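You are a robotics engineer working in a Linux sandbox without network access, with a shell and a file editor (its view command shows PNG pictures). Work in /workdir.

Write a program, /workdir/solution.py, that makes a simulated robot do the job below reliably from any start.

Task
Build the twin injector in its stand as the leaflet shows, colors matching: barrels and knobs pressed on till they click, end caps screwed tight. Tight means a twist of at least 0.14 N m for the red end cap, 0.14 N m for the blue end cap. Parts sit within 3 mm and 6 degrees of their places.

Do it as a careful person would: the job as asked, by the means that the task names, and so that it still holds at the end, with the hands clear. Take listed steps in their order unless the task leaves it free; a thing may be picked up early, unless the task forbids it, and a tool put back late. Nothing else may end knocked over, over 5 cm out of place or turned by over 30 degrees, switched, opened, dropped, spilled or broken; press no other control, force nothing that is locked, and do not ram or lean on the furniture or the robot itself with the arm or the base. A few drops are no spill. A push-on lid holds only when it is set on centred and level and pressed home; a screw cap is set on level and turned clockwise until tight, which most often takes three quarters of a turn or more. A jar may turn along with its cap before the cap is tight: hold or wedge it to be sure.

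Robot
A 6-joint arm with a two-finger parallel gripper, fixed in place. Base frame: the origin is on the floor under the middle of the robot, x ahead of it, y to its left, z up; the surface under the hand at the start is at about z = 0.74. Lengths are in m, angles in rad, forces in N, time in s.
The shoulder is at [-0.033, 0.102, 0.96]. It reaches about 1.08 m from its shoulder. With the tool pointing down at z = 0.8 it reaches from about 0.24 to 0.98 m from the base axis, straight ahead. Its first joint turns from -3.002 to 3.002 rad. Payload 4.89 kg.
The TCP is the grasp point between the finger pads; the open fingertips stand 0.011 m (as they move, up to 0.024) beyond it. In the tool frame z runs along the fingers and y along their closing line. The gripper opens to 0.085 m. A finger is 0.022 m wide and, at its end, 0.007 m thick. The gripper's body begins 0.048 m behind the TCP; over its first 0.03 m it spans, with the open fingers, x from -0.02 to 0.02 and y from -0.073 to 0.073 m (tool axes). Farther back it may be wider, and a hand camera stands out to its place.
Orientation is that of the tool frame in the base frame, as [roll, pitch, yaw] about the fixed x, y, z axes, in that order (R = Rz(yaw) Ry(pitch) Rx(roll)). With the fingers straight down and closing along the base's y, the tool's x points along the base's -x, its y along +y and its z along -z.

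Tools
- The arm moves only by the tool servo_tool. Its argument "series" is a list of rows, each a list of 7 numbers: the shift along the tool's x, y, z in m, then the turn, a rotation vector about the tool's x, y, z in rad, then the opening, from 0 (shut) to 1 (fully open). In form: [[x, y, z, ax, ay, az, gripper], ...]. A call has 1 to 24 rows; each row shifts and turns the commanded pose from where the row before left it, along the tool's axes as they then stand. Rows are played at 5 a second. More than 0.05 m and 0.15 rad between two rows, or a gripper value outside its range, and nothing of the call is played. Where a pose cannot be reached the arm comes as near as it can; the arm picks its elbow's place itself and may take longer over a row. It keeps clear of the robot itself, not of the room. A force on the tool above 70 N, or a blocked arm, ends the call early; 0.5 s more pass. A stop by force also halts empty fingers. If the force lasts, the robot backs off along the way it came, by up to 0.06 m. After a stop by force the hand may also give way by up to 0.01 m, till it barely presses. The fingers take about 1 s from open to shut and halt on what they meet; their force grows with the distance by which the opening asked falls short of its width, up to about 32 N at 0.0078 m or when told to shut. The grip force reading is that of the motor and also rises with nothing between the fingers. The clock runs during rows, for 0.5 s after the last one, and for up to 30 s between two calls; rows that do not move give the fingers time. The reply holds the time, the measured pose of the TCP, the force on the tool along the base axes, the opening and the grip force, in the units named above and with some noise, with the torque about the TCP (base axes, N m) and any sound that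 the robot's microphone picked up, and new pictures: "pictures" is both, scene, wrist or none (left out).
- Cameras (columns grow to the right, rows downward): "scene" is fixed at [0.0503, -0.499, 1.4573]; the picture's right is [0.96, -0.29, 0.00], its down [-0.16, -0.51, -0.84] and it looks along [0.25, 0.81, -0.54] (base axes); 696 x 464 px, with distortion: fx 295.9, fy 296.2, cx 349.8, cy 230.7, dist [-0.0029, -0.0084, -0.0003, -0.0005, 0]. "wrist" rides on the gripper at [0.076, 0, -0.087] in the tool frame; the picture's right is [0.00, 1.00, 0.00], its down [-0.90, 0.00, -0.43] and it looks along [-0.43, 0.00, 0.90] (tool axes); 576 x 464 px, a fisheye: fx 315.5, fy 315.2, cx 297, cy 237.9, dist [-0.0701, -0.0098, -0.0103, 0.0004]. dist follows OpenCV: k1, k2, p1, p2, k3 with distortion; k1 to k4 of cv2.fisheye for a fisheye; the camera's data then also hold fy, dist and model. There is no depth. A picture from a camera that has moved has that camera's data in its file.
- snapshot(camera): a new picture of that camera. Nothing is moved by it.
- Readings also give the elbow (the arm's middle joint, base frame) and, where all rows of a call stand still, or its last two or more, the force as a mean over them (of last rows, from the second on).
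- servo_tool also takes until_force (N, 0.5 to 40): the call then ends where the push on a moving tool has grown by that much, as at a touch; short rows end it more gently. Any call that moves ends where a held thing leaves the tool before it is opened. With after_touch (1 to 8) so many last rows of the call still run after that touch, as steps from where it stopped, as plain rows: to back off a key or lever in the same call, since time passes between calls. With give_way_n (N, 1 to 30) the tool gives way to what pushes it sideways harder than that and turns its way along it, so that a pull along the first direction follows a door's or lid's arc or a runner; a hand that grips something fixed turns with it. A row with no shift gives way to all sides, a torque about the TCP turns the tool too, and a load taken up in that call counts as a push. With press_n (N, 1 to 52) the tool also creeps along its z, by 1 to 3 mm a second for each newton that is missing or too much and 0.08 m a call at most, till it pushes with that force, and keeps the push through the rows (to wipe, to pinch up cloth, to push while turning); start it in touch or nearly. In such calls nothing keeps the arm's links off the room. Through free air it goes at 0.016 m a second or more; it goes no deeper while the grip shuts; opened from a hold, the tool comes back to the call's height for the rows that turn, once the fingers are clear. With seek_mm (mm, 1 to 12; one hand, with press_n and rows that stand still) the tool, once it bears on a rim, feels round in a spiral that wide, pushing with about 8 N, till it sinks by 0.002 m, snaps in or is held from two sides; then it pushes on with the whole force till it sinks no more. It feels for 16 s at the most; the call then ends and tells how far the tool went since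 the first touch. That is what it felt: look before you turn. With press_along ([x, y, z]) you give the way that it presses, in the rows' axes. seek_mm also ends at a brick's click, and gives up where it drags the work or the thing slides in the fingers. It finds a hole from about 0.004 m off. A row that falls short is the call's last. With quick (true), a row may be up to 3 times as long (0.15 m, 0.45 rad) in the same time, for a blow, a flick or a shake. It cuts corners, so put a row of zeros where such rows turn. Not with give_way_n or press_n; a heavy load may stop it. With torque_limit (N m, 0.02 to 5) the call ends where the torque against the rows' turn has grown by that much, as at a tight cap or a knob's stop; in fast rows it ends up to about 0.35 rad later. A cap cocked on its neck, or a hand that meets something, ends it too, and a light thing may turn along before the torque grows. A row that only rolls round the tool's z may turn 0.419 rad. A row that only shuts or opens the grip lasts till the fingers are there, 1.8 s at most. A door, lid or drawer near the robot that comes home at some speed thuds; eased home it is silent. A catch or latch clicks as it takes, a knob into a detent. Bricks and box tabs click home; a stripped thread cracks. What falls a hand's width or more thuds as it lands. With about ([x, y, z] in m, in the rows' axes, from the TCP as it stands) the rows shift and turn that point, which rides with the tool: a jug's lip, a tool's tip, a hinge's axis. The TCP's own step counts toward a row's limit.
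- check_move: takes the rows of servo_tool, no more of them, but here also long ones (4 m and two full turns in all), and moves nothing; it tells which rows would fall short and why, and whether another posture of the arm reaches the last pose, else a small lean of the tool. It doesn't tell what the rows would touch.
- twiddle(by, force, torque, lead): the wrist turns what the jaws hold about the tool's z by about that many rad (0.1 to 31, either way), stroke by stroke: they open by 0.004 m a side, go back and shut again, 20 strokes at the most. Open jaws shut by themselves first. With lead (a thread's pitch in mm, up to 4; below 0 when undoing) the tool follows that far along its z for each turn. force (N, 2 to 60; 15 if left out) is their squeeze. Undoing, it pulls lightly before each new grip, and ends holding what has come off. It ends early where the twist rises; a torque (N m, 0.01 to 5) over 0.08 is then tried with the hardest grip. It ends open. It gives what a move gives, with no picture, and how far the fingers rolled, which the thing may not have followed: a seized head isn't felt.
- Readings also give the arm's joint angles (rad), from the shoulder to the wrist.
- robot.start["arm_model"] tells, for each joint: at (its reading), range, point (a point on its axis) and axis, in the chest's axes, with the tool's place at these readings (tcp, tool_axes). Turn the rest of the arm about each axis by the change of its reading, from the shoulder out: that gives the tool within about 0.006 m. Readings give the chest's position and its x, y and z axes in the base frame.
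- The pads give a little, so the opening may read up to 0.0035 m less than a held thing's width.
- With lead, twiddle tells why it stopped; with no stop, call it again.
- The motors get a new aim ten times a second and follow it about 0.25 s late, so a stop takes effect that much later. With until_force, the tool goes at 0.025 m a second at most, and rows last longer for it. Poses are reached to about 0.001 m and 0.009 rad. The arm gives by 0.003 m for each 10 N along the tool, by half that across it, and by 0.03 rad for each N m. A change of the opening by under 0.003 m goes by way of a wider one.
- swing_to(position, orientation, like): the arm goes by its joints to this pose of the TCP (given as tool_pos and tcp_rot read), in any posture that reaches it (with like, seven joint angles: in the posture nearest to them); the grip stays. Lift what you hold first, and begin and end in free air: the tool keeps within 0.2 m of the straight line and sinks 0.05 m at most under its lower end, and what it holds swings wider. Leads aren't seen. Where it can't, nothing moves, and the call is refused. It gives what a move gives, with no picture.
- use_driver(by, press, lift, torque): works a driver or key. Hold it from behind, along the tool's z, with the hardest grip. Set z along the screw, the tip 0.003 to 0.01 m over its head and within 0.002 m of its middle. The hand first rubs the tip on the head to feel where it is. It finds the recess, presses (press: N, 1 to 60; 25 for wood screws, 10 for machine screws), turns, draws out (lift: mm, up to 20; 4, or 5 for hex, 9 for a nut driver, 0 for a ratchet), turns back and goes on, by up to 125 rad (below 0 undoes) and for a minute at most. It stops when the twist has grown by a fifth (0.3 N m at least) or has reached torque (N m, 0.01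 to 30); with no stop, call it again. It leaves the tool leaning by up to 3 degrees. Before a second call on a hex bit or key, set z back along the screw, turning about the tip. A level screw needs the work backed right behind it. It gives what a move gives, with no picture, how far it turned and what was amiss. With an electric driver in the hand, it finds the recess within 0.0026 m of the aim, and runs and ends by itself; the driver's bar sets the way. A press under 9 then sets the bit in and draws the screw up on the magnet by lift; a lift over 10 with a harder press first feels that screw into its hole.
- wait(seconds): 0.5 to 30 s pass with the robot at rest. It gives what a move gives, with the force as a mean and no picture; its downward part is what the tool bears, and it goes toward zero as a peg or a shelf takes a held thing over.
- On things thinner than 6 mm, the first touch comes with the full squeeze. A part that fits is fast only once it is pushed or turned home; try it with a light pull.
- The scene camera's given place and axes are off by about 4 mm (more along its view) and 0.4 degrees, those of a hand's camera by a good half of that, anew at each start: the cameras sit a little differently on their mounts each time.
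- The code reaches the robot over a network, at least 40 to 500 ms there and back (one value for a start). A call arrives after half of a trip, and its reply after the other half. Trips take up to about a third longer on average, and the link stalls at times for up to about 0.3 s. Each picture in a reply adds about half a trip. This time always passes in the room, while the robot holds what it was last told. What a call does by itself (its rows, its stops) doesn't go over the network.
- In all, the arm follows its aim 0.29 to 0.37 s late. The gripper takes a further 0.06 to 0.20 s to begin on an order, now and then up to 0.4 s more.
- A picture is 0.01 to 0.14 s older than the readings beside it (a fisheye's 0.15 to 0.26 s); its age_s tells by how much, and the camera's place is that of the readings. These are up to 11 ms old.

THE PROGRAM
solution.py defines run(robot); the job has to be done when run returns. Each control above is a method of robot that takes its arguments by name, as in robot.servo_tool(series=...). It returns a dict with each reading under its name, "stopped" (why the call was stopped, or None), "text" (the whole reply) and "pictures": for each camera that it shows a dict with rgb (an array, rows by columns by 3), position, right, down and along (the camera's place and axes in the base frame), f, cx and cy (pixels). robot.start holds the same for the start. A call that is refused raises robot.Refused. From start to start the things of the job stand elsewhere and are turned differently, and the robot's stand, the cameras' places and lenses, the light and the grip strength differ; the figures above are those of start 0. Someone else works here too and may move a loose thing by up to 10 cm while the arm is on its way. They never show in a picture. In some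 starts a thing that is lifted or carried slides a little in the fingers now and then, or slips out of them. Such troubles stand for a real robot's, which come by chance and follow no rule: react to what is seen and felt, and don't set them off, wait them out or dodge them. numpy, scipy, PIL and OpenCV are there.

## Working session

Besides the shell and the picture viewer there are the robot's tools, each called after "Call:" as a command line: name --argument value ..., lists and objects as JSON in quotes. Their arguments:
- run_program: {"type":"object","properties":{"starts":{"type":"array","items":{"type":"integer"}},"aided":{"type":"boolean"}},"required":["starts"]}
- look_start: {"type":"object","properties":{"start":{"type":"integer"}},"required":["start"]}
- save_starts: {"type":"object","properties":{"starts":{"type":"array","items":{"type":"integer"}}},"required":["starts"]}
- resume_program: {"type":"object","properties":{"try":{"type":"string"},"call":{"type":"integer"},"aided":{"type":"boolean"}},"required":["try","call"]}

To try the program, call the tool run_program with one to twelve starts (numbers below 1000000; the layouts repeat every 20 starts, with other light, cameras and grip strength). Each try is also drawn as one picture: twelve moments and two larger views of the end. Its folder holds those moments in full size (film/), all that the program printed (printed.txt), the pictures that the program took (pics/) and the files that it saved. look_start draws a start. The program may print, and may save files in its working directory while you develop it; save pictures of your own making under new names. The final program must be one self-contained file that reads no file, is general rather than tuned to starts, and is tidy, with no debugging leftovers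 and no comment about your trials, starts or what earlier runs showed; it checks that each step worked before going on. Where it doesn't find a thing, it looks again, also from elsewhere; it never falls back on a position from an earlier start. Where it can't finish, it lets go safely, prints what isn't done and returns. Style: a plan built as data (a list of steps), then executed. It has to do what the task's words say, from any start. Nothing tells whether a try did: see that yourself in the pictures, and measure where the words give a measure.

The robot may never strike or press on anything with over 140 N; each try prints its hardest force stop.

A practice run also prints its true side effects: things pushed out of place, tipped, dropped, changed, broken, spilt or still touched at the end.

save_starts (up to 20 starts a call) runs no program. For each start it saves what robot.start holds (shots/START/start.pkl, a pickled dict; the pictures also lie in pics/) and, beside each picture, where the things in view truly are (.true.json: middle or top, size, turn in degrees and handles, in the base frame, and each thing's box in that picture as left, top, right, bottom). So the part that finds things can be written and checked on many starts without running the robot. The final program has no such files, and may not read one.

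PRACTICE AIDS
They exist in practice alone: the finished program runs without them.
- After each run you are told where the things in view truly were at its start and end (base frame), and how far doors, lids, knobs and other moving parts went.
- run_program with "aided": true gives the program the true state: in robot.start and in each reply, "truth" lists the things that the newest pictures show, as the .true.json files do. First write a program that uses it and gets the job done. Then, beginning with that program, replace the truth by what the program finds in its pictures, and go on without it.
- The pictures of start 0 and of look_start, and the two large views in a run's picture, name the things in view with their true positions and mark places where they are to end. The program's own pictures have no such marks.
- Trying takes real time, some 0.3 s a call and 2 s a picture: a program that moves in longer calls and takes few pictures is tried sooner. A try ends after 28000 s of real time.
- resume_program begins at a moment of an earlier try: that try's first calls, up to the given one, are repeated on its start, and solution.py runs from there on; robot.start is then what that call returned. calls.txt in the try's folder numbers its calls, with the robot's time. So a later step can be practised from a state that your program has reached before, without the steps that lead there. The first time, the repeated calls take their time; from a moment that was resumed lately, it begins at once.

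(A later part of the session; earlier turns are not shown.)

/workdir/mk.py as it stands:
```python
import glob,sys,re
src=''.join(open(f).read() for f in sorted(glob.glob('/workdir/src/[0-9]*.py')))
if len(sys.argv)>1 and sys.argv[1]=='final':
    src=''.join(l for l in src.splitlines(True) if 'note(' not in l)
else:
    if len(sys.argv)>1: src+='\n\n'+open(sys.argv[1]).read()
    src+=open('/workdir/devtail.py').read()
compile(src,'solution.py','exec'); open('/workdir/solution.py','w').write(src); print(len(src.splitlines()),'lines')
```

```bash
cd /workdir && cp -r src src_026 && cat src/10_geometry.py src/20_shapes.py src/25_kinds.py
```

```text
import copy
import itertools
from contextlib import suppress
from dataclasses import dataclass, field
from functools import lru_cache, reduce

import cv2
import numpy as np
from scipy import ndimage
from scipy.optimize import least_squares
from scipy.spatial import ConvexHull, cKDTree
from scipy.spatial.transform import Rotation

MM = 1e-3
BENCH = 0.74
X, Y, Z = np.eye(3)


# ---------------------------------------------------------------- poses (4 x 4 matrices)

def pose(p=(0, 0, 0), R=np.eye(3)):
    T = np.eye(4)
    T[:3, :3], T[:3, 3] = R, p
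    return T


def rot(vector):
    return Rotation.from_rotvec(vector).as_matrix()


def rotvec(R):
    return Rotation.from_matrix(R).as_rotvec()


def inv(T):
    return pose(-T[:3, :3].T @ T[:3, 3], T[:3, :3].T)


def apply(T, points):
    return np.asarray(points, float) @ T[:3, :3].T + T[:3, 3]


def shifted(T, by):
    return pose(T[:3, 3] + by, T[:3, :3])


def turned(T, vector, about):
    """T after a turn by a rotation vector about a point."""
    R = rot(vector)
    return pose(about + R @ (T[:3, 3] - about), R @ T[:3, :3])


def between(a, b, step, turn=0.14):
    """Poses on the straight way from a to b, b the last of them."""
    shift, vector = b[:3, 3] - a[:3, 3], rotvec(a[:3, :3].T @ b[:3, :3])
    n = max(1, int(np.ceil(max(np.linalg.norm(shift) / step, np.linalg.norm(vector) / turn))))
    return [pose(a[:3, 3] + shift * i / n, a[:3, :3] @ rot(vector * i / n)) for i in range(1, n + 1)]


def unit(v):
    return v / (np.linalg.norm(v, axis=-1, keepdims=True) + 1e-12)


def wrap(angle):
    return (angle + np.pi) % (2 * np.pi) - np.pi


def heading(v):
    return np.arctan2(v[..., 1], v[..., 0])


def toward(angle):
    return np.array([np.cos(angle), np.sin(angle), 0.0])


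def slant(T):
    """The angle between a pose's z and the vertical."""
    return np.arccos(np.clip(T[2, 2], -1, 1))


def raising(up):
    """The shortest turn that brings a direction to the vertical."""
    axis = np.cross(up, Z)
    return rot(np.arccos(np.clip(unit(np.array(up))[2], -1, 1)) * (unit(axis) if np.linalg.norm(axis) > 1e-9 else Y))


def hand_axes(yaw, lean=0.0):
    """Fingers down, the camera looking toward yaw, the fingers leaning that way by lean."""
    return rot(yaw * Z) @ rot(-lean * Y) @ np.diag([-1.0, 1.0, -1.0])


# ---------------------------------------------------------------- solids

RED, BLUE, GOLD, DARK, STEEL, WOOD, PINE, HOLE, CHROME, ELSE = range(10)
FAR = 35 * MM


def span(a, b, n):
    return np.linspace(a, b, max(2, int(np.ceil(n)) + 1))


def outside(*excess):
    """The distance from a solid (below zero within it), given how far points stand out along each of its axes."""
    return np.sqrt(sum(np.maximum(e, 0) ** 2 for e in excess)) + np.minimum(reduce(np.maximum, excess), 0)


class Box:
    """A box from corner lo to corner hi, in mm."""

    def __init__(self, color, lo, hi):
        self.color = color
        self.lo, self.hi = np.minimum(lo, hi) * MM, np.maximum(lo, hi) * MM

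    def moved(self, by):
        return Box(self.color, (self.lo + by) / MM, (self.hi + by) / MM)

    def cast(self, eye, rays):
        """How far along each ray it is hit (inf: not at all)."""
        step = 1 / np.where(np.abs(rays) < 1e-9, 1e-9, rays)
        a, b = (self.lo - eye) * step, (self.hi - eye) * step
        near, far = np.minimum(a, b).max(-1), np.maximum(a, b).min(-1)
        return np.where((near <= far) & (near > 0), near, np.inf)

    def distance(self, points):
        return outside(*(np.maximum(lo - p, p - hi) for p, lo, hi in zip(points.T, self.lo, self.hi)))

    def edges(self, eye, step):
        """Points and tangents along what may show as its outline."""
        for axis in range(3):
            if self.hi[axis] - self.lo[axis] > 3 * step:
                along = span(self.lo[axis] + step, self.hi[axis] - step, (self.hi - self.lo)[axis] / step - 2)
                others = [i for i in range(3) if i != axis]
                for corner in itertools.product(*zip(self.lo[others], self.hi[others])):
                    points = np.zeros((len(along), 3))
                    points[:, axis], points[:, others] = along, corner
                    yield points, np.tile(np.eye(3)[axis], (len(along), 1))

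    def skin(self, step):
        """Points all over it."""
        axes = [span(a, b, (b - a) / step) for a, b in zip(self.lo, self.hi)]
        points = np.stack(np.meshgrid(*axes), -1).reshape(-1, 3)
        return points[self.distance(points) > -1e-6]


class Drum:
    """A cylinder or cone along z at (x, y), from height z0 and radius r0 to z1 and r1, in mm."""

    def __init__(self, color, z0, z1, r0, r1=None, x=0.0, y=0.0):
        self.color = color
        self.z, self.r = np.array([z0, z1]) * MM, np.array([r0, r0 if r1 is None else r1]) * MM
        self.centre = np.array([x, y, 0]) * MM

    def moved(self, by):
        return Drum(self.color, *(self.z + by[2]) / MM, *self.r / MM, *(self.centre + by)[:2] / MM)

    def cast(self, eye, rays):
        o = np.broadcast_to(eye - self.centre, rays.shape)
        slope = (self.r[1] - self.r[0]) / (self.z[1] - self.z[0])
        r, dr = self.r[0] + slope * (o[:, 2] - self.z[0]), slope * rays[:, 2]
        a = (rays[:, :2] ** 2).sum(1) - dr ** 2
        b = (o[:, :2] * rays[:, :2]).sum(1) - r * dr
        c = (o[:, :2] ** 2).sum(1) - r ** 2
        best = np.full(len(rays), np.inf)
        with np.errstate(invalid="ignore", divide="ignore"):
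            t = (-b - np.sqrt(b * b - a * c)) / a
            z = o[:, 2] + t * rays[:, 2]
            best = np.where((t > 0) & (z >= self.z[0]) & (z <= self.z[1]), t, best)
            for z, radius in zip(self.z, self.r):
                t = (z - o[:, 2]) / rays[:, 2]
                inside = ((o[:, :2] + t[:, None] * rays[:, :2]) ** 2).sum(1) <= radius ** 2
                best = np.where(inside & (t > 0) & (t < best), t, best)
        return best

    def distance(self, points):
        x, y, z = (points - self.centre).T
        return outside(np.hypot(x, y) - np.interp(z, self.z, self.r), np.maximum(self.z[0] - z, z - self.z[1]))

    def ring(self, z, radius, step):
        a = span(0, 2 * np.pi, max(8, 2 * np.pi * radius / step))[:-1]
        out = np.stack([np.cos(a), np.sin(a), 0 * a], 1)
        return self.centre + z * Z + radius * out, np.cross(Z, out)

    def edges(self, eye, step):
        length = self.z[1] - self.z[0]
        yield self.ring(self.z[1], self.r[1], step)
        if length > MM:
            yield self.ring(self.z[0], self.r[0], step)
        o = eye - self.centre
        distance = np.hypot(o[0], o[1])
        if length > 3 * step and distance > 1.05 * self.r.max():
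            share = span(0, 1, length / step)[1:-1, None]
            for side in (-1, 1):
                out = toward(heading(o) + side * np.arccos(self.r.mean() / distance))
                a, b = (self.centre + z * Z + r * out for z, r in zip(self.z, self.r))
                yield a + share * (b - a), np.tile(unit(b - a), (len(share), 1))

    def skin(self, step):
        shares = span(0, 1, (self.z[1] - self.z[0]) / step)
        rings = [self.ring(z, r, step)[0] for z, r in zip(np.interp(shares, [0, 1], self.z),
                                                          np.interp(shares, [0, 1], self.r))]
        return np.concatenate(rings + [self.ring(self.z[1], self.r[1] / 2, step)[0]])


class Shape:
    """A part's solids, with its origin in the middle of its underside. marked: whether its inner edges show well."""

    def __init__(self, *solids, step=6 * MM, marked=True):
        self.solids, self.marked = solids, marked
        skins = [s.skin(step) for s in solids]
        self.skin = np.concatenate(skins)
        self.los, self.his = np.array([s.min(0) for s in skins]), np.array([s.max(0) for s in skins])
        self.bounds = Box(ELSE, self.los.min(0) / MM, self.his.max(0) / MM)
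        self.middle = (self.bounds.lo + self.bounds.hi) / 2
        self.corners = self.skin[ConvexHull(self.skin).vertices]

    def distance(self, points):
        return np.min([s.distance(points) for s in self.solids], 0)

    def gap(self, T, points):
        """How near points come to the shape at pose T, FAR at the most."""
        local, least = apply(inv(T), points), FAR
        local = local[self.bounds.distance(local) < FAR]
        if not len(local):
            return FAR
        bounds = outside(*np.maximum(self.los - local.max(0), local.min(0) - self.his).T)
        for i in np.argsort(bounds):
            if bounds[i] < max(least, 0):
                least = min(least, self.solids[i].distance(local).min())
        return least

    def apart(self, a, b):
        """How far the shape's corners are at the most from pose a to pose b."""
        return np.linalg.norm(apply(a, self.corners) - apply(b, self.corners), axis=1).max()

    def lowest(self, T):
        return apply(T, self.corners)[:, 2].min()

    def highest(self, T):
        return apply(T, self.corners)[:, 2].max()

    def cast(self, eye, rays):
        """The distance and the color that each ray meets (ELSE where it misses)."""
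        distances = np.stack([s.cast(eye, rays) for s in self.solids])
        colors = np.array([s.color for s in self.solids])[distances.argmin(0)]
        nearest = distances.min(0)
        return nearest, np.where(np.isfinite(nearest), colors, ELSE)

    def edges(self, eye, step):
        points, tangents = zip(*(e for s in self.solids for e in s.edges(eye, step)))
        return np.concatenate(points), np.concatenate(tangents)


# ---------------------------------------------------------------- the parts and the hand

PITCH = 36
SIDES = {"red": (RED, -1), "blue": (BLUE, 1)}

STAND = Shape(
    Box(DARK, (-84.8, -54.8, 0), (84.8, 54.8, 11.7)),
    *(Box(color, (38.2 * s, -50.8, 11.7), (65.8 * s, -34.5, 11.8)) for color, s in SIDES.values()),
    *(Box(DARK, (40 * s, -28, 11.7), (65 * s, 28, 52)) for _, s in SIDES.values()))

BLOCK = Shape(
    Drum(CHROME, 0, 20, 7),
    Box(STEEL, (-58.6, -21.7, 20), (58.6, 21.7, 48)),
    *(Drum(color, 48, 48.05, 20.45, x=PITCH * s) for color, s in SIDES.values()),
    *(Drum(STEEL, 48.05, 48.1, 12.8, x=PITCH * s) for _, s in SIDES.values()),
    *(Box(color, (27.7 * s, -21.75, 35), (44.3 * s, 21.75, 44)) for color, s in SIDES.values()))

BARRELS = {side: Shape(Drum(color, 0, 15, 10), Drum(color, 15, 119, 18.93), Drum(HOLE, 119, 119.05, 16.4), marked=False)
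           for side, (color, _) in SIDES.items()}

CAPS = {side: Shape(Drum(HOLE, -0.05, 0, 19.5), Drum(color, 0, 17.7, 22.75, 23.15), Drum(HOLE, 17.7, 17.75, 5.5))
        for side, (color, _) in SIDES.items()}

PLUNGER = Shape(Drum(CHROME, 0, 15.3, 14.35), Drum(STEEL, 15.3, 17.3, 14.35),
                Drum(CHROME, 17.3, 135.3, 4.45), Drum(CHROME, 135.3, 154.4, 3))

YOKE = Shape(Box(GOLD, (-55.7, -11.75, 0), (55.7, 11.75, 12.3)),
             *(Drum(HOLE, -0.05, 12.35, 3.6, x=PITCH * s) for s in (-1, 1)))

KNOB = Shape(Drum(DARK, -0.05, 0, 3.6), Drum(HOLE, 0, 5.9, 9, 12.6), Drum(HOLE, 5.9, 11.4, 12.6, 13.7),
             Drum(HOLE, 11.4, 20.3, 13.7, 11.9), Drum(DARK, 20.3, 23.4, 11.9, 1))

BOARD = Shape(Box(PINE, (-100, -90, 0), (100, 90, 22)),
              Drum(HOLE, 22, 22.05, 8, y=-50), *(Drum(HOLE, 22, 22.05, 10.5, x=50 * s, y=45) for s in (-1, 1)))

LEAFLET = Shape(Box(STEEL, (-210, 0, 0), (210, 4, 300)))

WALL = Shape(Box(ELSE, (-700, 0, 0), (700, 1, 420)), step=20 * MM)


def fingertip(width):
    """How far beyond the TCP the fingers end at an opening."""
    return np.sqrt(0.0571 ** 2 - (width / 2 - 0.0049) ** 2) - 0.032


def finger_boxes(width):
    """The fingers, their links and the palm at an opening, in the tool frame."""
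    w, tip = width / 2 / MM, fingertip(width) / MM
    boxes = [Box(DARK, (-20, -28, -95), (20, 28, -48))]
    for s in (-1, 1):
        boxes += [Box(DARK, (-11, s * w, tip - 38), (11, s * (w + 7), tip)),
                  Box(DARK, (-8, s * w, tip - 38), (8, s * (w + 12), tip - 18)),
                  Box(DARK, (-14, s * (w + 1), tip - 56), (14, s * (w + 24), tip - 37))]
        for share in np.linspace(0, 1, 6):
            y, z = (w + 8) * (1 - share) + 13 * share, (tip - 50) * (1 - share) - 82 * share
            boxes.append(Box(DARK, (-20, s * (y - 6), z - 6), (20, s * (y + 6), z + 6)))
            y, z = (w + 24) * (1 - share) + (52 + w / 4) * share, (tip - 44) * (1 - share) + (-66 - w / 2) * share
            boxes.append(Box(DARK, (-14, s * (y - 8), z - 7), (14, s * (y + 7), z + 7)))
    return boxes


@lru_cache(maxsize=None)
def hand(width):
    """The fingers at an opening, and with some room to spare the gripper's body, its plug and the camera."""
    return Shape(*finger_boxes(width), Drum(DARK, -240, -88, 46), Box(DARK, (-63, -27, -125), (-35, 27, -71)),
                 Box(DARK, (35, -13, -127), (70, 13, -90)), Box(DARK, (57, -20, -119), (105, 20, -73)))


@dataclass(frozen=True)
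class Grip:
    """The fingers pinch a part across an axis, at a point of it, and reach so far past that point."""
    point: tuple
    width: float
    depth: float
    across: int = 1


@dataclass(eq=False)
class Kind:
    """A kind of thing. Each way that it can lie is given by its axis that then points up.

    rests: the ways to set it down, each with how many lifts that is from upright. balances: other ways that it stays.
    leans: some ways that it may be propped on other things. stub: how deep it sinks into the board's holes, in mm.
    """
    name: str
    shape: Shape
    rests: list
    balances: list = ()
    leans: list = ()
    grips: list = ()
    round: bool = False
    count: int = 1
    stub: float = 0.0

    @property
    def stable(self):
        return [up for up, _ in self.rests] + list(self.balances)


def tipped(degrees, way=X):
    return np.cos(np.radians(degrees)) * Z + np.sin(np.radians(degrees)) * way


ROUND_RESTS = [(Z, 0), (X, 1), (-Z, 2)]

KINDS = {kind.name: kind for kind in [
    Kind("leaflet", LEAFLET, [(tipped(30, -Y), 0)]),
    Kind("stand", STAND, [(Z, 0)]),
    Kind("board", BOARD, [(Z, 0)]),
    Kind("block", BLOCK, [(tipped(21), 0), (tipped(-21), 0), (X, 1), (-X, 1), (Y, 2), (-Y, 2), (-Z, 2)], stub=20,
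         balances=[Z, tipped(54, Y), tipped(-54, Y)],
         grips=[*(Grip((x, 0, 34), 43.4, 16) for x in (0, -14, 14, -36, 36)),
                *(Grip((x, 0, 34), 28, 14, 2) for x in (-36, 36))]),
    *(Kind(f"{side} barrel", BARRELS[side], ROUND_RESTS, round=True, stub=15,
           leans=[tipped(degrees) for degrees in (30, 55, 75, 105, 125, 150)],
           grips=[Grip((0, 0, z), 38, 14) for z in (91, 75, 55)]) for side in SIDES),
    *(Kind(f"{side} cap", CAPS[side], ROUND_RESTS, round=True,
           leans=[tipped(degrees) for degrees in (25, 55, 125, 155)],
           grips=[Grip((0, 0, z), 46.3, 6) for z in (11, 6.5)]) for side in SIDES),
    Kind("yoke", YOKE, [(Z, 0), (X, 1), (Y, 2)], leans=[tipped(13), tipped(28)],
         grips=[*(Grip((x, 0, 8), 23.5, 4.5) for x in (0, -14, 14, -36, 36)), Grip((36, 0, 6), 12.3, 6, 2)]),
    Kind("plunger", PLUNGER, [(Z, 0), (tipped(94.7), 1)], round=True, count=2,
         leans=[tipped(degrees) for degrees in (25, 50, 68, 82, 104, 116)],
         grips=[Grip((0, 0, z), 8.9, 14) for z in (124, 90, 50)]),
    Kind("knob", KNOB, [(Z, 0), (tipped(81), 1), (tipped(104), 1), (-Z, 2)], round=True, count=2, balances=[tipped(59)],
         grips=[Grip((0, 0, 10.5), 27.3, 7.5)])]}
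```

```bash
cd /workdir && cat src/50_arm.py src/70_scene.py; cat devtail.py
```

```text
# ---------------------------------------------------------------- the arm

OPEN = 0.085
GIVE = 0.3 * MM


class Trouble(Exception):
    """Something went otherwise than planned."""


class NoWay(Trouble):
    """The arm cannot get there."""


class Stuck(Exception):
    """The job cannot be finished."""


class Chain:
    """The arm's joints: which poses they reach, and where the links then are."""

    def __init__(self, start):
        model = start["arm_model"]
        chest = pose(start["chest position"], np.transpose(start["chest axes"]))
        moving = [i for i, (lo, hi) in enumerate(model["range"]) if hi > lo]
        self.zero, self.range = np.array(model["at"])[moving], np.array(model["range"])[moving]
        self.points = apply(chest, model["point"])[moving]
        self.axes = unit(np.array(model["axis"])[moving]) @ chest[:3, :3].T
        self.tool = chest @ pose(model["tcp"], Rotation.from_matrix(np.transpose(model["tool_axes"])).as_matrix())
        self.range += [0.12, -0.12]
        self.range[1:3, 0] = -0.15, 0.22
        self.twists = np.array([pose(np.cross(p, a), np.cross(np.eye(3), a)) for p, a in zip(self.points, self.axes)])
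        self.twists[:, 3, 3] = 0
        p, a = self.points, self.axes
        elbow, wrist = p[2] + a[1] * ((p[1] - p[2]) @ a[1]), p[4] + a[4] * ((self.tool[:3, 3] - p[4]) @ a[4])
        rods = [(1, p[1], elbow, 0.065), (1, elbow, p[2], 0.07), (2, p[2], p[3], 0.05),
                (3, p[3], p[4], 0.058), (4, p[4], wrist, 0.058)]
        self.balls = np.array([[link, radius, *centre, 1] for link, start, end, radius in rods
                               for centre in span(start, end, np.linalg.norm(end - start) / 0.025)])

    def bearing(self, point):
        return heading(point - self.points[0])

    def radius(self, point):
        return np.linalg.norm((point - self.points[0])[..., :2], axis=-1)

    def frames(self, q):
        """How each link has moved since the start, for rows of joint angles."""
        angles = (q - self.zero)[..., None, None]
        frames = np.eye(4) + np.sin(angles) * self.twists + (1 - np.cos(angles)) * (self.twists @ self.twists)
        for link in range(1, 6):
            frames[..., link, :, :] = frames[..., link - 1, :, :] @ frames[..., link, :, :]
        return frames

    def forward(self, q):
        return self.frames(q)[:, -1] @ self.tool

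    def links(self, q):
        """The centres and radii of balls that hold the arm's links."""
        return (self.frames(q)[self.balls[:, 0].astype(int), :3] @ self.balls[:, 2:, None])[..., 0], self.balls[:, 1]

    def solve(self, targets):
        """Joint angles for poses, in the posture that the arm starts in, and whether they reach them."""
        targets = np.array(targets)
        q = np.tile(self.zero, (len(targets), 1))
        swing = self.bearing(targets[:, :3, 3]) - self.bearing(self.tool[:3, 3])
        q[:, 0] += swing
        q[:, 5] += swing - heading(targets[:, :3, 1]) + heading(self.tool[:3, 1])
        for _ in range(20):
            frames = self.frames(q)
            T = frames[:, -1] @ self.tool
            error = np.hstack([targets[:, :3, 3] - T[:, :3, 3], rotvec(targets[:, :3, :3] @ T[:, :3, :3].swapaxes(1, 2))])
            if np.abs(error).max() < 1e-5:
                break
            axes = (frames[..., :3, :3] @ self.axes[..., None])[..., 0]
            points = (frames[..., :3, :3] @ self.points[..., None])[..., 0] + frames[..., :3, 3]
            J = np.concatenate([np.cross(axes, T[:, None, :3, 3] - points), axes], 2)
            step = np.linalg.solve(J @ J.swapaxes(1, 2) + 1e-5 * np.eye(6), J @ error[..., None])[..., 0]
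            q += step / np.maximum(1, np.abs(step).max(1, keepdims=True) / 0.4)
            q[:, 2] = np.maximum(q[:, 2], 0.15)
        q[:, 5] = wrap(q[:, 5])
        return q, (np.abs(error).max(1) < 3e-4) & ((q > self.range[:, 0]) & (q < self.range[:, 1])).all(1)


class Arm:
    """The robot's moves. aim: the pose that it is told to keep. pinched: the width that the fingers last shut on."""

    def __init__(self, robot):
        self.robot, self.reply = robot, robot.start
        self.aim, self.opening, self.pinched = self.pose, OPEN, OPEN
        self.holding = self.snapped = False

    @property
    def pose(self):
        return tool_pose(self.reply)

    @property
    def force(self):
        return np.array(self.reply.get("mean force", self.reply["force"]))

    def play(self, rows, **options):
        """Plays rows; tells whether a touch or twist that was asked for ended them."""
        series = [[*map(float, row), float(self.opening / OPEN)] for row in rows]
        self.reply = self.robot.servo_tool(series=series, **options)
        heard, stopped = str(self.reply.get("heard")), self.reply["stopped"]
        self.snapped = "snap" in heard or self.snapped and "pop" not in heard
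        if self.holding and self.reply["width"] < self.pinched - 4 * MM:
            self.holding, trouble = False, Trouble("the part has left the fingers")
        elif stopped and "asked" not in stopped:
            trouble = Trouble(stopped)
        elif any(key.startswith("out of reach") for key in self.reply):
            trouble = NoWay("a pose is out of the arm's reach")
        else:
            return bool(stopped)
        self.aim = self.pose
        raise trouble

    def follow(self, poses, still=0, pictures="none", **options):
        steps = [inv(a) @ b for a, b in zip([self.aim] + poses, poses)]
        rows = [np.r_[step[:3, 3], rotvec(step[:3, :3])] for step in steps] + [np.zeros(6)] * still
        for first in range(0, len(rows), 24):
            if self.play(rows[first:first + 24], pictures=pictures if first + 24 >= len(rows) else "none", **options):
                return True
        self.aim = poses[-1] if poses else self.aim
        if still >= 2 and np.linalg.norm(self.force) < 5 and not options:
            shift, turn = self.pose[:3, 3] - self.aim[:3, 3], rotvec(self.pose[:3, :3] @ self.aim[:3, :3].T)
            self.aim = pose(self.aim[:3, 3] + shift - shift.clip(-0.7 * MM, 0.7 * MM),
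                            rot(turn - turn.clip(-0.006, 0.006)) @ self.aim[:3, :3])
        return False

    def move(self, T, step=0.04, **options):
        return self.follow(between(self.aim, T, step), **options)

    def rise(self, by, **options):
        return self.move(shifted(self.aim, by * Z), **options)

    def creep(self, by, force):
        """Goes up or down gently; tells whether a touch ended it."""
        drop = self.aim[2, 3] - self.pose[2, 3]
        touched = self.rise(by, step=4 * MM, until_force=force)
        if touched:
            self.aim = shifted(self.aim, (self.pose[2, 3] + drop - self.aim[2, 3]) * Z)
        return touched

    def centre(self, T, point=np.zeros(3)):
        """Goes to T, and nudges sideways till a point of the tool is where it should be."""
        self.move(T, still=2)
        for attempt in range(5):
            miss = (apply(T, point) - apply(self.pose, point)) * [1, 1, 0]
            if np.linalg.norm(miss) < (0.45 + 0.06 * attempt) * MM:
                break
            self.move(pose(self.aim[:3, 3] + 0.7 * miss, T[:3, :3]))

    def press(self, force, rows=8, roll=0.0, **options):
        """Pushes straight down, rolling about the tool's z by so much in each row."""
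        along = [float(c) for c in -self.aim[2, :3]]
        self.aim = self.aim @ pose(R=rot(rows * roll * Z))
        stopped = self.play([[0, 0, 0, 0, 0, roll]] * rows, press_n=float(force), press_along=along, **options)
        depth = self.pose[2, 3] - GIVE * max(0.0, self.reply["force"][2])
        kept = self.pose if "give_way_n" in options else self.aim
        self.aim = self.pose if stopped else shifted(kept, (depth - kept[2, 3]) * Z)
        return stopped

    def ease(self):
        """Backs off till the tool no longer pushes."""
        for _ in range(3):
            if self.force[2] > 1.5:
                self.rise(GIVE * self.force[2])

    def grip(self, opening, **options):
        self.opening, self.holding = min(opening, OPEN), False
        self.play([np.zeros(6)] * 2, **options)
        if opening == 0:
            self.pinched, self.holding = self.reply["width"], True


# ---------------------------------------------------------------- knowing the bench

SURVEY = ([(0.48, 1.06, -0.15, bearing) for bearing in (-45, -15, 15, 45, 70)]
          + [(0.68, 1.08, 0.2, bearing) for bearing in (58, 32, 6, -20, -45)])
WORKPLACE = (0.55, 0.05), 0.85
ROUND_ABOUT = [(-1.2, 0.15, 0.34), (0.0, -0.45, 0.30), (1.2, 0.15, 0.34)]
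SEEN = 0.3


class Scene:
    """What is known of the bench, and the looks at it.

    wanted: the kinds that are missing. load: the held part. room: bare spots of the bench.
    plain: the things that stood upright at first, and need no closer look. missed: where grips have failed.
    """

    def __init__(self, robot):
        self.arm, self.chain, self.optics = Arm(robot), Chain(robot.start), Optics()
        self.things, self.load, self.room = [], None, np.zeros((0, 3))
        self.plain, self.last_seen, self.missed = [], {}, []
        self.wanted = [kind for kind in KINDS.values() for _ in range(kind.count)]
        self.variation = itertools.cycle((0.0, 0.0, 1.0, -1.0, 0.5, -0.5))

    def named(self, name):
        return [thing for thing in self.things if thing.kind.name == name]

    def besides(self, thing):
        return [other for other in self.things if other is not thing]

    def space(self, without=None):
        return Space(self.chain, self.besides(without), self.missed)

    def lose(self, thing):
        self.things = self.besides(thing)
        self.wanted.append(thing.kind)
        self.last_seen[thing.kind.name] = [thing.pose]

    def add(self, thing):
        self.things.append(thing)
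        self.wanted.remove(thing.kind)
        note("found", thing.kind.name, thing.pose)

    def view(self):
        return View(self.arm.reply, self.optics)

    def look(self, T, opening=OPEN):
        """Takes the hand to T by a clear way, for a view. Empty fingers take the opening once they are up."""
        arm, load = self.arm, self.load
        width = round(load.width if load else max(opening, arm.opening), 3)
        floor = 0.0 if load and not self.wanted else OVER_ALL
        up, across, down = self.space().route(arm.aim, T, width, load, floor)
        if not load and opening != arm.opening:
            arm.follow(up)
            arm.opening, up = opening, []
        arm.follow(up + across + down, still=2, pictures="wrist")
        return self.view()

    def tour(self, poses, floor=0.19):
        """Readings with a picture from those of the poses that the hand can get to, or from above them."""
        replies, space, load = [], self.space(), self.load
        width = round(load.width if load else OPEN, 3)
        for T in poses:
            options = [space.lifted(T, BENCH + floor + more, width, load) for more in (0, 0.05, 0.1, 0.15)]
            clear = [T for T, reached in zip(options, self.chain.solve(options)[1])
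                     if reached and space.gaps_along([T], width, load).min() > 25 * MM]
            with suppress(NoWay):
                if clear:
                    self.look(clear[0])
                    replies.append(self.arm.reply)
        return replies

    def over_bench(self):
        base, change = self.chain.points[0] * [1, 1, 0], next(self.variation)
        return self.tour([pose(base + radius * toward(np.radians(bearing + 9 * change)) + z * Z,
                               hand_axes(np.radians(bearing + 40 * change), lean))
                          for radius, z, lean, bearing in SURVEY])

    def round_about(self, point, closer=0.0):
        view, change, poses = View(self.arm.robot.start, self.optics), next(self.variation), []
        camera = inv(view.tool) @ view.given
        for yaw, lean, distance in ROUND_ABOUT:
            R = hand_axes(self.chain.bearing(point) + yaw + 0.5 * change, lean)
            poses.append(pose(point - R @ apply(camera, (distance - closer) * Z), R))
        return self.tour(poses, 0.19 - closer)

    def views(self, replies):
        return [View(reply, self.optics).past(self.load) for reply in replies]

    def survey(self):
        """Looks over the whole bench, measures the camera's mount, and finds the things."""
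        replies = self.over_bench()
        self.optics.learn_color(replies)
        views = self.views(replies)
        volume = Volume(views, *WORKPLACE)
        inland = ndimage.distance_transform_edt(volume.bench) * CELL > 0.09
        self.room = volume.grid[::5, ::5][(inland & ndimage.binary_erosion(volume.bare, iterations=12))[::5, ::5]]
        self.discover(volume, views, ("leaflet", "stand"))
        middle = self.stand().middle
        views += self.views(self.round_about(middle))
        self.optics.mount = calibrate(views, middle)[:6]
        note("optics", self.optics)
        for view in views:
            view.mount(self.optics.mount)
        self.check(self.things, views)
        self.discover(volume, views, KINDS)
        self.plain = [thing for thing in self.things if slant(thing.pose) < 0.1 and thing.pose[2, 3] < BENCH + 4 * MM]

    def check(self, things, views):
        """Corrects the places of those things that the views show well, and gives up those that are gone."""
        for thing in things:
            near = [view for view in views if np.linalg.norm(view.eye - thing.middle) < 0.6]
            if any(view.sees(thing.skin).mean() > 0.7 for view in near):
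                result = locate(thing.kind, thing.pose, views, self.besides(thing))
                note("check", thing.kind.name, result, thing.pose)
                if result.support > SEEN:
                    thing.pose = result.pose
                elif result.count > 30 and thing.shape is not LEAFLET:
                    self.lose(thing)

    def discover(self, volume, views, names, focus=None):
        """Searches for the missing things of these names. focus: a point that the views show from near by."""
        for name in names:
            kinds = [kind for kind in self.wanted if kind.name == name]
            hints = self.last_seen.get(name, [])
            for thing in search(kinds[0], len(kinds), volume, views, self.things, hints) if kinds else []:
                thing.inspected = focus is not None and np.linalg.norm((thing.middle - focus)[:2]) < 0.1
                self.add(thing)

    def inspect(self, point):
        """Looks round a place on the bench: at what is known there, and for what is missing."""
        point = np.r_[point[:2], BENCH + 0.02]
        views = self.views(self.round_about(point))
        self.check([t for t in self.things if np.linalg.norm((t.middle - point)[:2]) < 0.25], views)
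        count = len(self.things)
        if self.wanted:
            self.discover(Volume(views, point, 0.22), views, KINDS, point)
        for thing in self.things[count:]:
            if thing.inspected and np.ptp(thing.shape.corners) < 0.05 and thing.middle[2] < BENCH + 0.06:
                close = self.views(self.round_about(thing.middle, 0.12))
                thing.pose = way_up(thing, close + views, self.besides(thing))
                note("found", "close " + thing.kind.name, thing.pose)

    def seek(self, name):
        """The things of that name; if none is known, the whole bench is searched from changing places."""
        for _ in range(3):
            if not self.named(name):
                views = self.views(self.over_bench())
                self.check(self.things, views)
                self.discover(Volume(views, *WORKPLACE), views, KINDS)
            if not self.named(name) and self.named("stand"):
                self.inspect(self.stand().middle)
        if not self.named(name):
            raise Stuck(f"the {name} is not in sight")
        return self.named(name)

    def stand(self):
        """The stand, with all that is built on it so far."""
        return self.seek("stand")[0]

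    def free_spots(self, thing, count=3):
        """Places on the bench with room all round, near the thing and easy to reach."""
        obstacles = cKDTree(np.concatenate([other.skin[:, :2] for other in self.besides(thing)]))
        room = obstacles.query(self.room[:, :2])[0]
        costs = (0.5 * np.linalg.norm(self.room - thing.middle, axis=1) + 8 * np.maximum(0.15 - room, 0)
                 + 40 * (self.chain.radius(self.room) - 0.6) ** 2)
        costs[room < 0.085] = np.inf
        spots = []
        while len(spots) < count and np.isfinite(costs).any():
            spots.append(self.room[costs.argmin()].astype(float))
            costs[np.linalg.norm(self.room - spots[-1], axis=1) < 0.12] = np.inf
        return spots


# ---- development only
import pickle, time, traceback, json
np.set_printoptions(precision=1, suppress=True, linewidth=200)
_LOG, _OUT, _EXTRA = [], [], {"loads": []}
_MOST = globals().get('_MOST', 750)
def _say(*a):
    _OUT.append(f"[{len(_LOG)}] " + " ".join(str(x) for x in a))
def _p(T): return f"{T[:3,3]*1e3} t{np.degrees(slant(T)):.1f} y{np.degrees(heading(T[:3,0])):.1f}"
def _d(A, B):
    D = inv(B) @ A
    return f"d{(A[:3,3]-B[:3,3])*1e3} r{rotvec(A[:3,:3]@B[:3,:3].T)*1e3}"
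def note(tag, *a):
    if isinstance(tag, Kind): return _say("  cand", tag.name, f"{a[0]:.2f} s{a[1].support:.2f} m{a[1].marks:.2f} n{a[1].count}", _p(a[1].pose))
    if tag == "optics": _EXTRA["optics"] = (a[0].mount, a[0].wood); return
    if tag == "load":
        _EXTRA["loads"].append((len(_LOG), a[0].kind.name, a[0].pose.copy(), a[0].grip.point, a[0].support))
        return _say(tag, a[0].kind.name, f"s{a[1].support:.2f}/{a[0].support:.2f} n{a[1].count}", _d(a[1].pose, a[2]))
    if tag in ("check", "target", "slid", "built"): return _say(tag, a[0], f"s{a[1].support:.2f} m{a[1].marks:.2f} n{a[1].count}", _d(a[1].pose, a[2]))
    if tag == "stand": return _say(tag, f"s{a[0].support:.2f} n{a[0].count}", _d(a[0].pose, a[1]), _p(a[0].pose))
    if tag == "found": return _say(tag, a[0], _p(a[1]))
    if tag == "transfer":
        t = a[2]
        return _say("== transfer", a[0], "final" if a[1] else "BENCH", t.hold.grip.point, f"h{t.hold.cost:.1f} c{t.cost:.1f}", "from", _p(t.source.part @ t.hold.tool), "to", _p(t.target.part @ t.hold.tool), round(t.source.opening*1e3), round(t.target.opening*1e3))
    _say(tag, *[np.round(x, 2) if isinstance(x, (float, list)) else x for x in a])
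_vinit, _discover = Volume.__init__, Job.discover
def _vinit2(s, views, centre, radius):
    s.where = (np.array(centre), radius); _vinit(s, views, centre, radius)
Volume.__init__ = _vinit2
def _discover2(s, volume, views, *a, **k):
    tools = [(i + 1, tool_pose(r)) for i, (_, r) in enumerate(_LOG) if r.get("pictures")]
    calls = [next(i for i, T in tools[::-1] if np.array_equal(T, v.tool)) for v in views]
    d = dict(call=len(_LOG), calls=calls, where=volume.where, things=[(t.kind.name, t.pose.copy()) for t in s.things], wanted=[k.name for k in s.wanted],
             built=len(s.named("stand")[0].shape.solids) if s.named("stand") else 0, step=PLAN.index(s.step), last=dict(s.last_seen))
    before = list(s.things); _discover(s, volume, views, *a, **k)
    d["found"] = [(t.kind.name, t.pose.copy()) for t in s.things if t not in before]
    _EXTRA.setdefault("disc", []).append(d)
Job.discover = _discover2
def _slim(r):
    r = dict(r); r.pop("text", None)
    if r.get("pictures"):
        r["pictures"] = {k: {**p, "rgb": cv2.imencode(".png", p["rgb"])[1].tobytes()} for k, p in r["pictures"].items() if k == "wrist"}
    return r
class _Spy:
    def __init__(s, robot): s.robot, s.start, s.Refused = robot, robot.start, robot.Refused
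    def servo_tool(s, **kw):
        if len(_LOG) > _MOST: raise RuntimeError("call budget")
        r = _inject(s.robot, kw) if '_inject' in globals() else s.robot.servo_tool(**kw)
        _LOG.append((kw, _slim(r)))
        o = {k: v for k, v in kw.items() if k not in ("series", "pictures", "press_along")}
        if o or r["stopped"] or "heard" in r or any(k.startswith("out of") for k in r):
            _say("     call", len(kw["series"]), o, np.array(r["tool_pos"])*1e3, "F", np.array(r["force"]), "Mz", r["moment"][2], "w", r["width"], (r["stopped"] or "")[:60], r.get("heard", ""), [v for k, v in r.items() if k.startswith("out of")] or "")
        return r
_run, _print = run, print
_SAID = []
def print(*a): _say("PRINT", *a); _SAID.append(str(a[0]))
def run(robot):
    t = time.process_time()
    try: _run(_Spy(robot))
    except Exception:
        _say(traceback.format_exc()); _print(traceback.format_exc()[-200:])
    finally:
        _print(len(_SAID) - 1, "troubles,", sum("DROP" in l for l in _OUT), "drops;", *[s[:50] for s in _SAID[-2:] if s[:4] in ("Givi", "The ")], "calls", len(_LOG), "cpu", round(time.process_time() - t), "grip", max([r["grip_force"] for _, r in _LOG] + [0]))
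        pickle.dump((_slim(robot.start), _LOG), open("log.pkl", "wb")); pickle.dump(_EXTRA, open("extra.pkl", "wb")); open("notes.txt", "w").write("\n".join(_OUT))
```

```bash
cd /workdir && python3 mk.py && cat src/30_vision.py
```

```text
2052 lines


# ---------------------------------------------------------------- pictures

GAMMA = 2.2


def soft(x, lo, hi):
    """0 at lo, rising evenly to 1 at hi."""
    return np.clip((x - lo) / (hi - lo), 0, 1)


def chroma(rgb):
    logs = np.log(rgb.astype(np.float32) + 8)
    return logs[..., 0] - logs[..., 1], logs[..., 2] - logs[..., 1], logs[..., 1]


def sample(image, uv, mode=cv2.INTER_LINEAR):
    """The image's values at pixel places (zero outside it)."""
    flat = np.asarray(uv, np.float32).reshape(-1, 2)
    padded = np.pad(flat, ((0, -len(flat) % 1024), (0, 0))).reshape(-1, 1024, 2)
    values = cv2.remap(image, padded, None, mode)
    return values.reshape(-1, *image.shape[2:])[:len(flat)].reshape(*uv.shape[:-1], *image.shape[2:])


@dataclass
class Optics:
    """What is learnt about the hand camera: its mount's error and the bench's color in it."""
    mount: np.ndarray = field(default_factory=lambda: np.zeros(6))
    wood: np.ndarray = field(default_factory=lambda: np.array([0.27, -0.43]))

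    def learn_color(self, replies):
        a, b, light = chroma(np.stack([r["pictures"]["wrist"]["rgb"][:280:4, ::4] for r in replies]))
        woody = (a > 0.08) & (a < 0.6) & (b < -0.2) & (b > -0.9) & (light > 4.0)
        if woody.sum() > 500:
            self.wood = np.array([np.median(a[woody]), np.median(b[woody])])


def tool_pose(reply):
    return pose(reply["tool_pos"], Rotation.from_euler("xyz", reply["tcp_rot"]).as_matrix())


class View:
    """One picture of the hand camera."""

    def __init__(self, reply, optics):
        picture = reply["pictures"]["wrist"]
        self.tool, self.width, self.rgb = tool_pose(reply), reply["width"], picture["rgb"]
        axes = np.stack([picture["right"], picture["down"], picture["along"]], 1)
        self.given = pose(picture["position"], Rotation.from_matrix(axes).as_matrix())
        self.focal, self.centre = np.array([picture["f"], picture["fy"]]), np.array([picture["cx"], picture["cy"]])
        self.lens = np.r_[picture["dist"][:4][::-1], 1.0]
        self.light = (self.rgb.astype(np.float32) / 255) ** GAMMA
        self.mount(optics.mount)
        self.classify(optics.wood)
        self.clear = self.unhidden()

    def mount(self, error):
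        T = self.given @ pose(error[:3], rot(error[3:6]))
        self.eye, self.axes = T[:3, 3], T[:3, :3]

    def classify(self, wood):
        """self.odds[row, column, color]: how well a pixel fits each color."""
        a, b, light = chroma(cv2.GaussianBlur(self.rgb.astype(np.float32), (0, 0), 0.6))
        a, b = a - wood[0], b - wood[1]
        woody = soft(np.abs(a - 0.03), 0.26, 0.16) * soft(b, 0.25, 0.15) * soft(b, -0.4, -0.25)
        lit = (woody > 0.9) & (light > 3.9)
        light = light - (np.median(light[lit]) if lit.sum() > 3000 else 4.95)
        blue = soft(b - a, 0.9, 1.25)
        red = soft(a + 0.6 * b, 0.25, 0.5) * soft(a, 0.05, 0.25)
        neutral = soft(b - a, 0.25, 0.5) * (1 - blue) * soft(a, 0.05, -0.08)
        odds = np.ones(a.shape + (ELSE + 1,), np.float32)
        odds[..., RED], odds[..., BLUE], odds[..., WOOD] = red, blue, woody * soft(light, -1.3, -0.8)
        odds[..., GOLD] = soft(b + 0.8 * a, -0.17, -0.33)
        odds[..., PINE] = woody * soft(a + b, 0.0, -0.07)
        odds[..., DARK] = neutral * soft(light, -0.1, -0.5)
        odds[..., STEEL] = neutral * soft(light, -0.85, -0.45)
        odds[..., HOLE] = soft(light, -0.2, -0.8)
        self.odds = odds.astype(np.float16)

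    def unhidden(self):
        """The pixels inside the lens's circle that the fingers leave free."""
        mask = np.zeros(self.rgb.shape[:2], np.uint8)
        cv2.circle(mask, tuple(int(c) for c in self.centre), int(self.focal[0] * 0.93), 1, -1)
        return self.masked(mask, finger_boxes(self.width), self.tool, 5)

    def masked(self, mask, solids, T, size):
        for solid in solids:
            uv = self.project(apply(T, solid.skin(10 * MM)))
            uv = uv[np.abs(uv - self.centre).max(1) < 600]
            if len(uv) > 2:
                cv2.fillConvexPoly(mask, cv2.convexHull(np.round(uv).astype(np.int32)), 0)
        return cv2.erode(mask, np.ones((size, size), np.uint8), borderValue=0)

    def past(self, load):
        """The same view without the pixels that a held part covers."""
        view = copy.copy(self)
        if load:
            view.clear = self.masked(self.clear.copy(), load.shape.solids, self.tool @ load.pose, 9)
        return view

    def project(self, points):
        q = (points - self.eye) @ self.axes
        radius = np.hypot(q[..., 0], q[..., 1]) + 1e-12
        angle = np.arctan2(radius, q[..., 2])
        bent = np.where(angle < 1.3, angle * np.polyval(self.lens, angle * angle), 9.0)
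        return q[..., :2] * (bent / radius)[..., None] * self.focal + self.centre

    def rays(self, uv):
        m = (uv - self.centre) / self.focal
        bent = np.linalg.norm(m, axis=-1) + 1e-12
        angle = bent
        for _ in range(8):
            angle = bent / np.polyval(self.lens, np.minimum(angle * angle, 1.7))
        return np.concatenate([m * (np.sin(angle) / bent)[..., None], np.cos(angle)[..., None]], -1) @ self.axes.T

    def on_level(self, uv, z):
        rays = self.rays(uv)
        return self.eye + rays * ((z - self.eye[2]) / rays[..., 2])[..., None]

    def sees(self, points):
        return sample(self.clear, self.project(points), cv2.INTER_NEAREST) > 0

    def odds_at(self, uv):
        column = np.clip(np.round(uv[..., 0]).astype(int), 0, self.odds.shape[1] - 1)
        row = np.clip(np.round(uv[..., 1]).astype(int), 0, self.odds.shape[0] - 1)
        return self.odds[row, column].astype(np.float32)


# ---------------------------------------------------------------- the camera's mount, from the bench's grain

def grain_matches(views, centre):
    """Rows (view, view, pixel, pixel) for spots of the bench's grain that two views show."""
    ticks = np.arange(-0.36, 0.36, MM)
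    plane = np.stack(np.meshgrid(centre[0] + ticks, centre[1] + ticks, [BENCH]), -1)[:, :, 0]
    flats = []
    for view in views:
        uv = view.project(plane).astype(np.float32)
        bare = (view.odds[..., WOOD] > 0.8).astype(np.uint8) * view.clear
        bare = cv2.remap(bare, uv, None, cv2.INTER_NEAREST) * (unit(view.eye - plane)[..., 2] > 0.62)
        tone = np.log(cv2.remap(view.rgb[..., 1].astype(np.float32), uv, None, cv2.INTER_CUBIC).clip(0) + 8)
        tone = cv2.GaussianBlur(tone, (0, 0), 1.0) - cv2.GaussianBlur(tone, (0, 0), 4.0)
        flats.append((np.clip(128 + 1500 * tone, 0, 255).astype(np.uint8),
                      cv2.erode(bare.astype(np.uint8), np.ones((29, 29), np.uint8), borderValue=0)))
    rows = []
    for i, j in itertools.combinations(range(len(views)), 2):
        (first, bare_first), (second, bare_second) = flats[i], flats[j]
        both = bare_first & bare_second
        spots = cv2.goodFeaturesToTrack(first, 80, 0.03, 16, mask=both, blockSize=13) if both.sum() > 2000 else None
        if spots is None:
            continue
        found, ok, _ = cv2.calcOpticalFlowPyrLK(first, second, spots, None, winSize=(23, 23), maxLevel=2)
        for a, b in zip(spots[ok > 0], found[ok > 0]):
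            if np.linalg.norm(a - b) < 12:
                patches = [cv2.getRectSubPix(image, (23, 23), tuple(map(float, p))).ravel()
                           for image, p in ((first, a), (second, b))]
                if np.corrcoef(*patches)[0, 1] > 0.75:
                    rows.append([i, j, *views[i].project(plane[0, 0] + np.r_[a, 0] * MM),
                                 *views[j].project(plane[0, 0] + np.r_[b, 0] * MM)])
    return np.array(rows).reshape(-1, 6)


def calibrate(views, centre):
    """The mount's error that makes the views agree on the grain of the bench."""
    rows = grain_matches(views, centre)

    def misses(x):
        points, pixels = np.zeros((len(rows), 3)), np.zeros((len(rows), 2))
        for k, view in enumerate(views):
            view.mount(x[:6] * MM)
            points[rows[:, 0] == k] = view.on_level(rows[rows[:, 0] == k, 2:4], BENCH + x[6] * MM)
        for k, view in enumerate(views):
            pixels[rows[:, 1] == k] = view.project(points[rows[:, 1] == k])
        return np.r_[(pixels - rows[:, 4:]).ravel(), x * 0.05]

    result = least_squares(misses, np.zeros(7), loss="soft_l1", f_scale=0.3)
    result = least_squares(misses, result.x, loss="cauchy", f_scale=0.4)
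    return result.x * MM


# ---------------------------------------------------------------- fitting a shape to edges

@dataclass
class Fit:
    """support: the share of the outline's points that lie on edges; marks: the same for the edges within it."""
    pose: np.ndarray
    support: float = 0.0
    marks: float = 0.0
    count: int = 0

    @property
    def merit(self):
        return (0.6 * self.support + 0.4 * self.marks) * soft(self.count, 10, 50)


def shown(colors, T):
    """The colors of a part at T. Chrome mirrors the bench while it stands, and looks like steel when it lies."""
    return np.where((colors == CHROME) & (T[2, 2] < 0.95), STEEL, colors)


class Trace:
    """A shape's outline in one view, with the picture's edges across each of its points."""

    def __init__(self, shape, T, view, reach, others):
        local = inv(T)
        eye = apply(local, view.eye)
        pixel = np.linalg.norm(eye - shape.middle) / view.focal[0]
        points, tangents = shape.edges(eye, max(2.5 * pixel, 1.0 * MM))
        world = apply(T, points)
        uv = view.project(world)
        along = view.project(apply(T, points + 1e-4 * tangents)) - uv
        normal = unit(along)[:, ::-1] * [1, -1]
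        distance = np.linalg.norm(points - eye, axis=1)
        sides = [shape.cast(eye, view.rays(uv + s * 0.4 * normal) @ T[:3, :3]) for s in (-1, 1)]
        colors = shown(np.stack([color for _, color in sides], 1), T)
        keep = (colors[:, 0] != colors[:, 1]) & (np.minimum(sides[0][0], sides[1][0]) > distance - 8 * MM)
        keep &= np.linalg.norm(along, axis=1) > 0.2e-4 / pixel
        for s in (-2, 2):
            keep &= sample(view.clear, uv + s * normal, cv2.INTER_NEAREST) > 0
        for other, where in others:
            rays = unit(world - view.eye) @ where[:3, :3]
            keep &= other.cast(apply(inv(where), view.eye), rays)[0] > distance - 2 * MM
        colors[np.isin(colors, (DARK, HOLE)).all(1)] = HOLE
        self.view, self.points, self.normal, self.colors = view, points[keep], normal[keep], colors[keep]
        self.uv = uv[keep]
        self.offsets = np.arange(-reach, reach + 0.1, 0.5)
        if len(self.points):
            self.search(reach)

    def search(self, reach):
        """self.merit: how much each offset looks like the edge; self.exact: that edge's exact offset."""
        wide = np.arange(-reach - 5, reach + 5.1, 0.5)
        line = self.uv[:, None] + wide[:, None] * self.normal[:, None]
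        sideways = self.normal[:, None, ::-1] * [1, -1]
        profile = sum(sample(self.view.light, line + s * sideways, cv2.INTER_CUBIC) for s in (-0.8, 0, 0.8)) / 3
        profile *= 255 / GAMMA * (profile.mean(1, keepdims=True).clip(0) + 0.005) ** (1 / GAMMA - 1)
        slope = np.linalg.norm(ndimage.gaussian_filter1d(profile, 1.3, axis=1, order=1), axis=2) * 2

        def beside(values, pixels):
            return values[:, 10 + round(2 * pixels):][:, :len(self.offsets)]

        before, here, after = (beside(slope, pixels) for pixels in (-0.5, 0, 0.5))
        peak = (here >= before) & (here > after)
        self.exact = self.offsets + peak * 0.25 * (after - before) / np.maximum(2 * here - before - after, 1e-6)
        odds = self.view.odds_at(line)
        match, mirrored = 1.0, 0.6 * (1 - odds[..., [RED, BLUE]].max(-1))
        for side, way in enumerate((-1, 1)):
            own = odds[np.arange(len(line)), :, self.colors[:, side]]
            alike = np.maximum(own, mirrored * (self.colors[:, side, None] == STEEL))
            plain = (self.colors[:, 1 - side] == ELSE) & (self.colors[:, side] != CHROME)
            inside = np.maximum(beside(alike, 2 * way), 0.8 * plain[:, None] * beside(own, 5 * way))
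            match = match * inside * (1 - 0.7 * plain[:, None] * beside(own, -2 * way))
        free = beside(sample(self.view.clear, line, cv2.INTER_NEAREST), 0)
        self.merit = peak * free * match * here / (here + 12) * soft(here, 2, 5)

    def jacobian(self, T, pivot):
        """Pixels across the outline for each shift and each turn about the pivot."""
        world = apply(T, self.points)
        pull = np.stack([((self.view.project(world + 1e-5 * e) - self.uv) * self.normal).sum(1) / 1e-5
                         for e in np.eye(3)], 1)
        return np.hstack([pull, np.cross(world - pivot, pull)])


def fit(shape, T, views, sigma, others=(), reaches=(10, 5, 3), pivot=None, axes=np.eye(3)):
    """The pose near T at which the shape's outline lies on the views' edges.

    sigma: how far T may be off, in shifts along the axes and turns about them at the pivot (a point of the shape).
    """
    pivot = shape.middle if pivot is None else pivot
    frame = np.kron(np.eye(2), axes) * sigma
    total = np.zeros(6)
    for reach in reaches:
        traces = [t for t in (Trace(shape, T, view, reach, others) for view in views) if len(t.points)]
        if not traces:
            return Fit(T)
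        about = apply(T, pivot)
        J = np.concatenate([t.jacobian(T, about) for t in traces]) @ frame
        merit, exact = np.concatenate([t.merit for t in traces]), np.concatenate([t.exact for t in traces])
        rows, step = np.arange(len(J)), np.zeros(6)
        for spread in np.geomspace(reach, max(0.5, reach / 5), 8):
            liking = merit / (1 + ((exact - (J @ step)[:, None]) / spread) ** 2) ** 2
            best = liking.argmax(1)
            weight = liking[rows, best]
            step = np.linalg.solve(J.T @ (J * weight[:, None]) + np.eye(6), J.T @ (weight * exact[rows, best]) - total)
        total += step
        move = frame @ step
        T = shifted(turned(T, move[3:], about), move[:3])
    met = (np.abs(exact[rows, best] - J @ step) < 1.0) * soft(merit[rows, best], 0.05, 0.3)
    marks = shape.marked & (np.concatenate([t.colors for t in traces]).max(1) < CHROME)
    return Fit(T, met.mean(), met[marks].mean() if marks.sum() > 8 else met.mean(), len(met))
```

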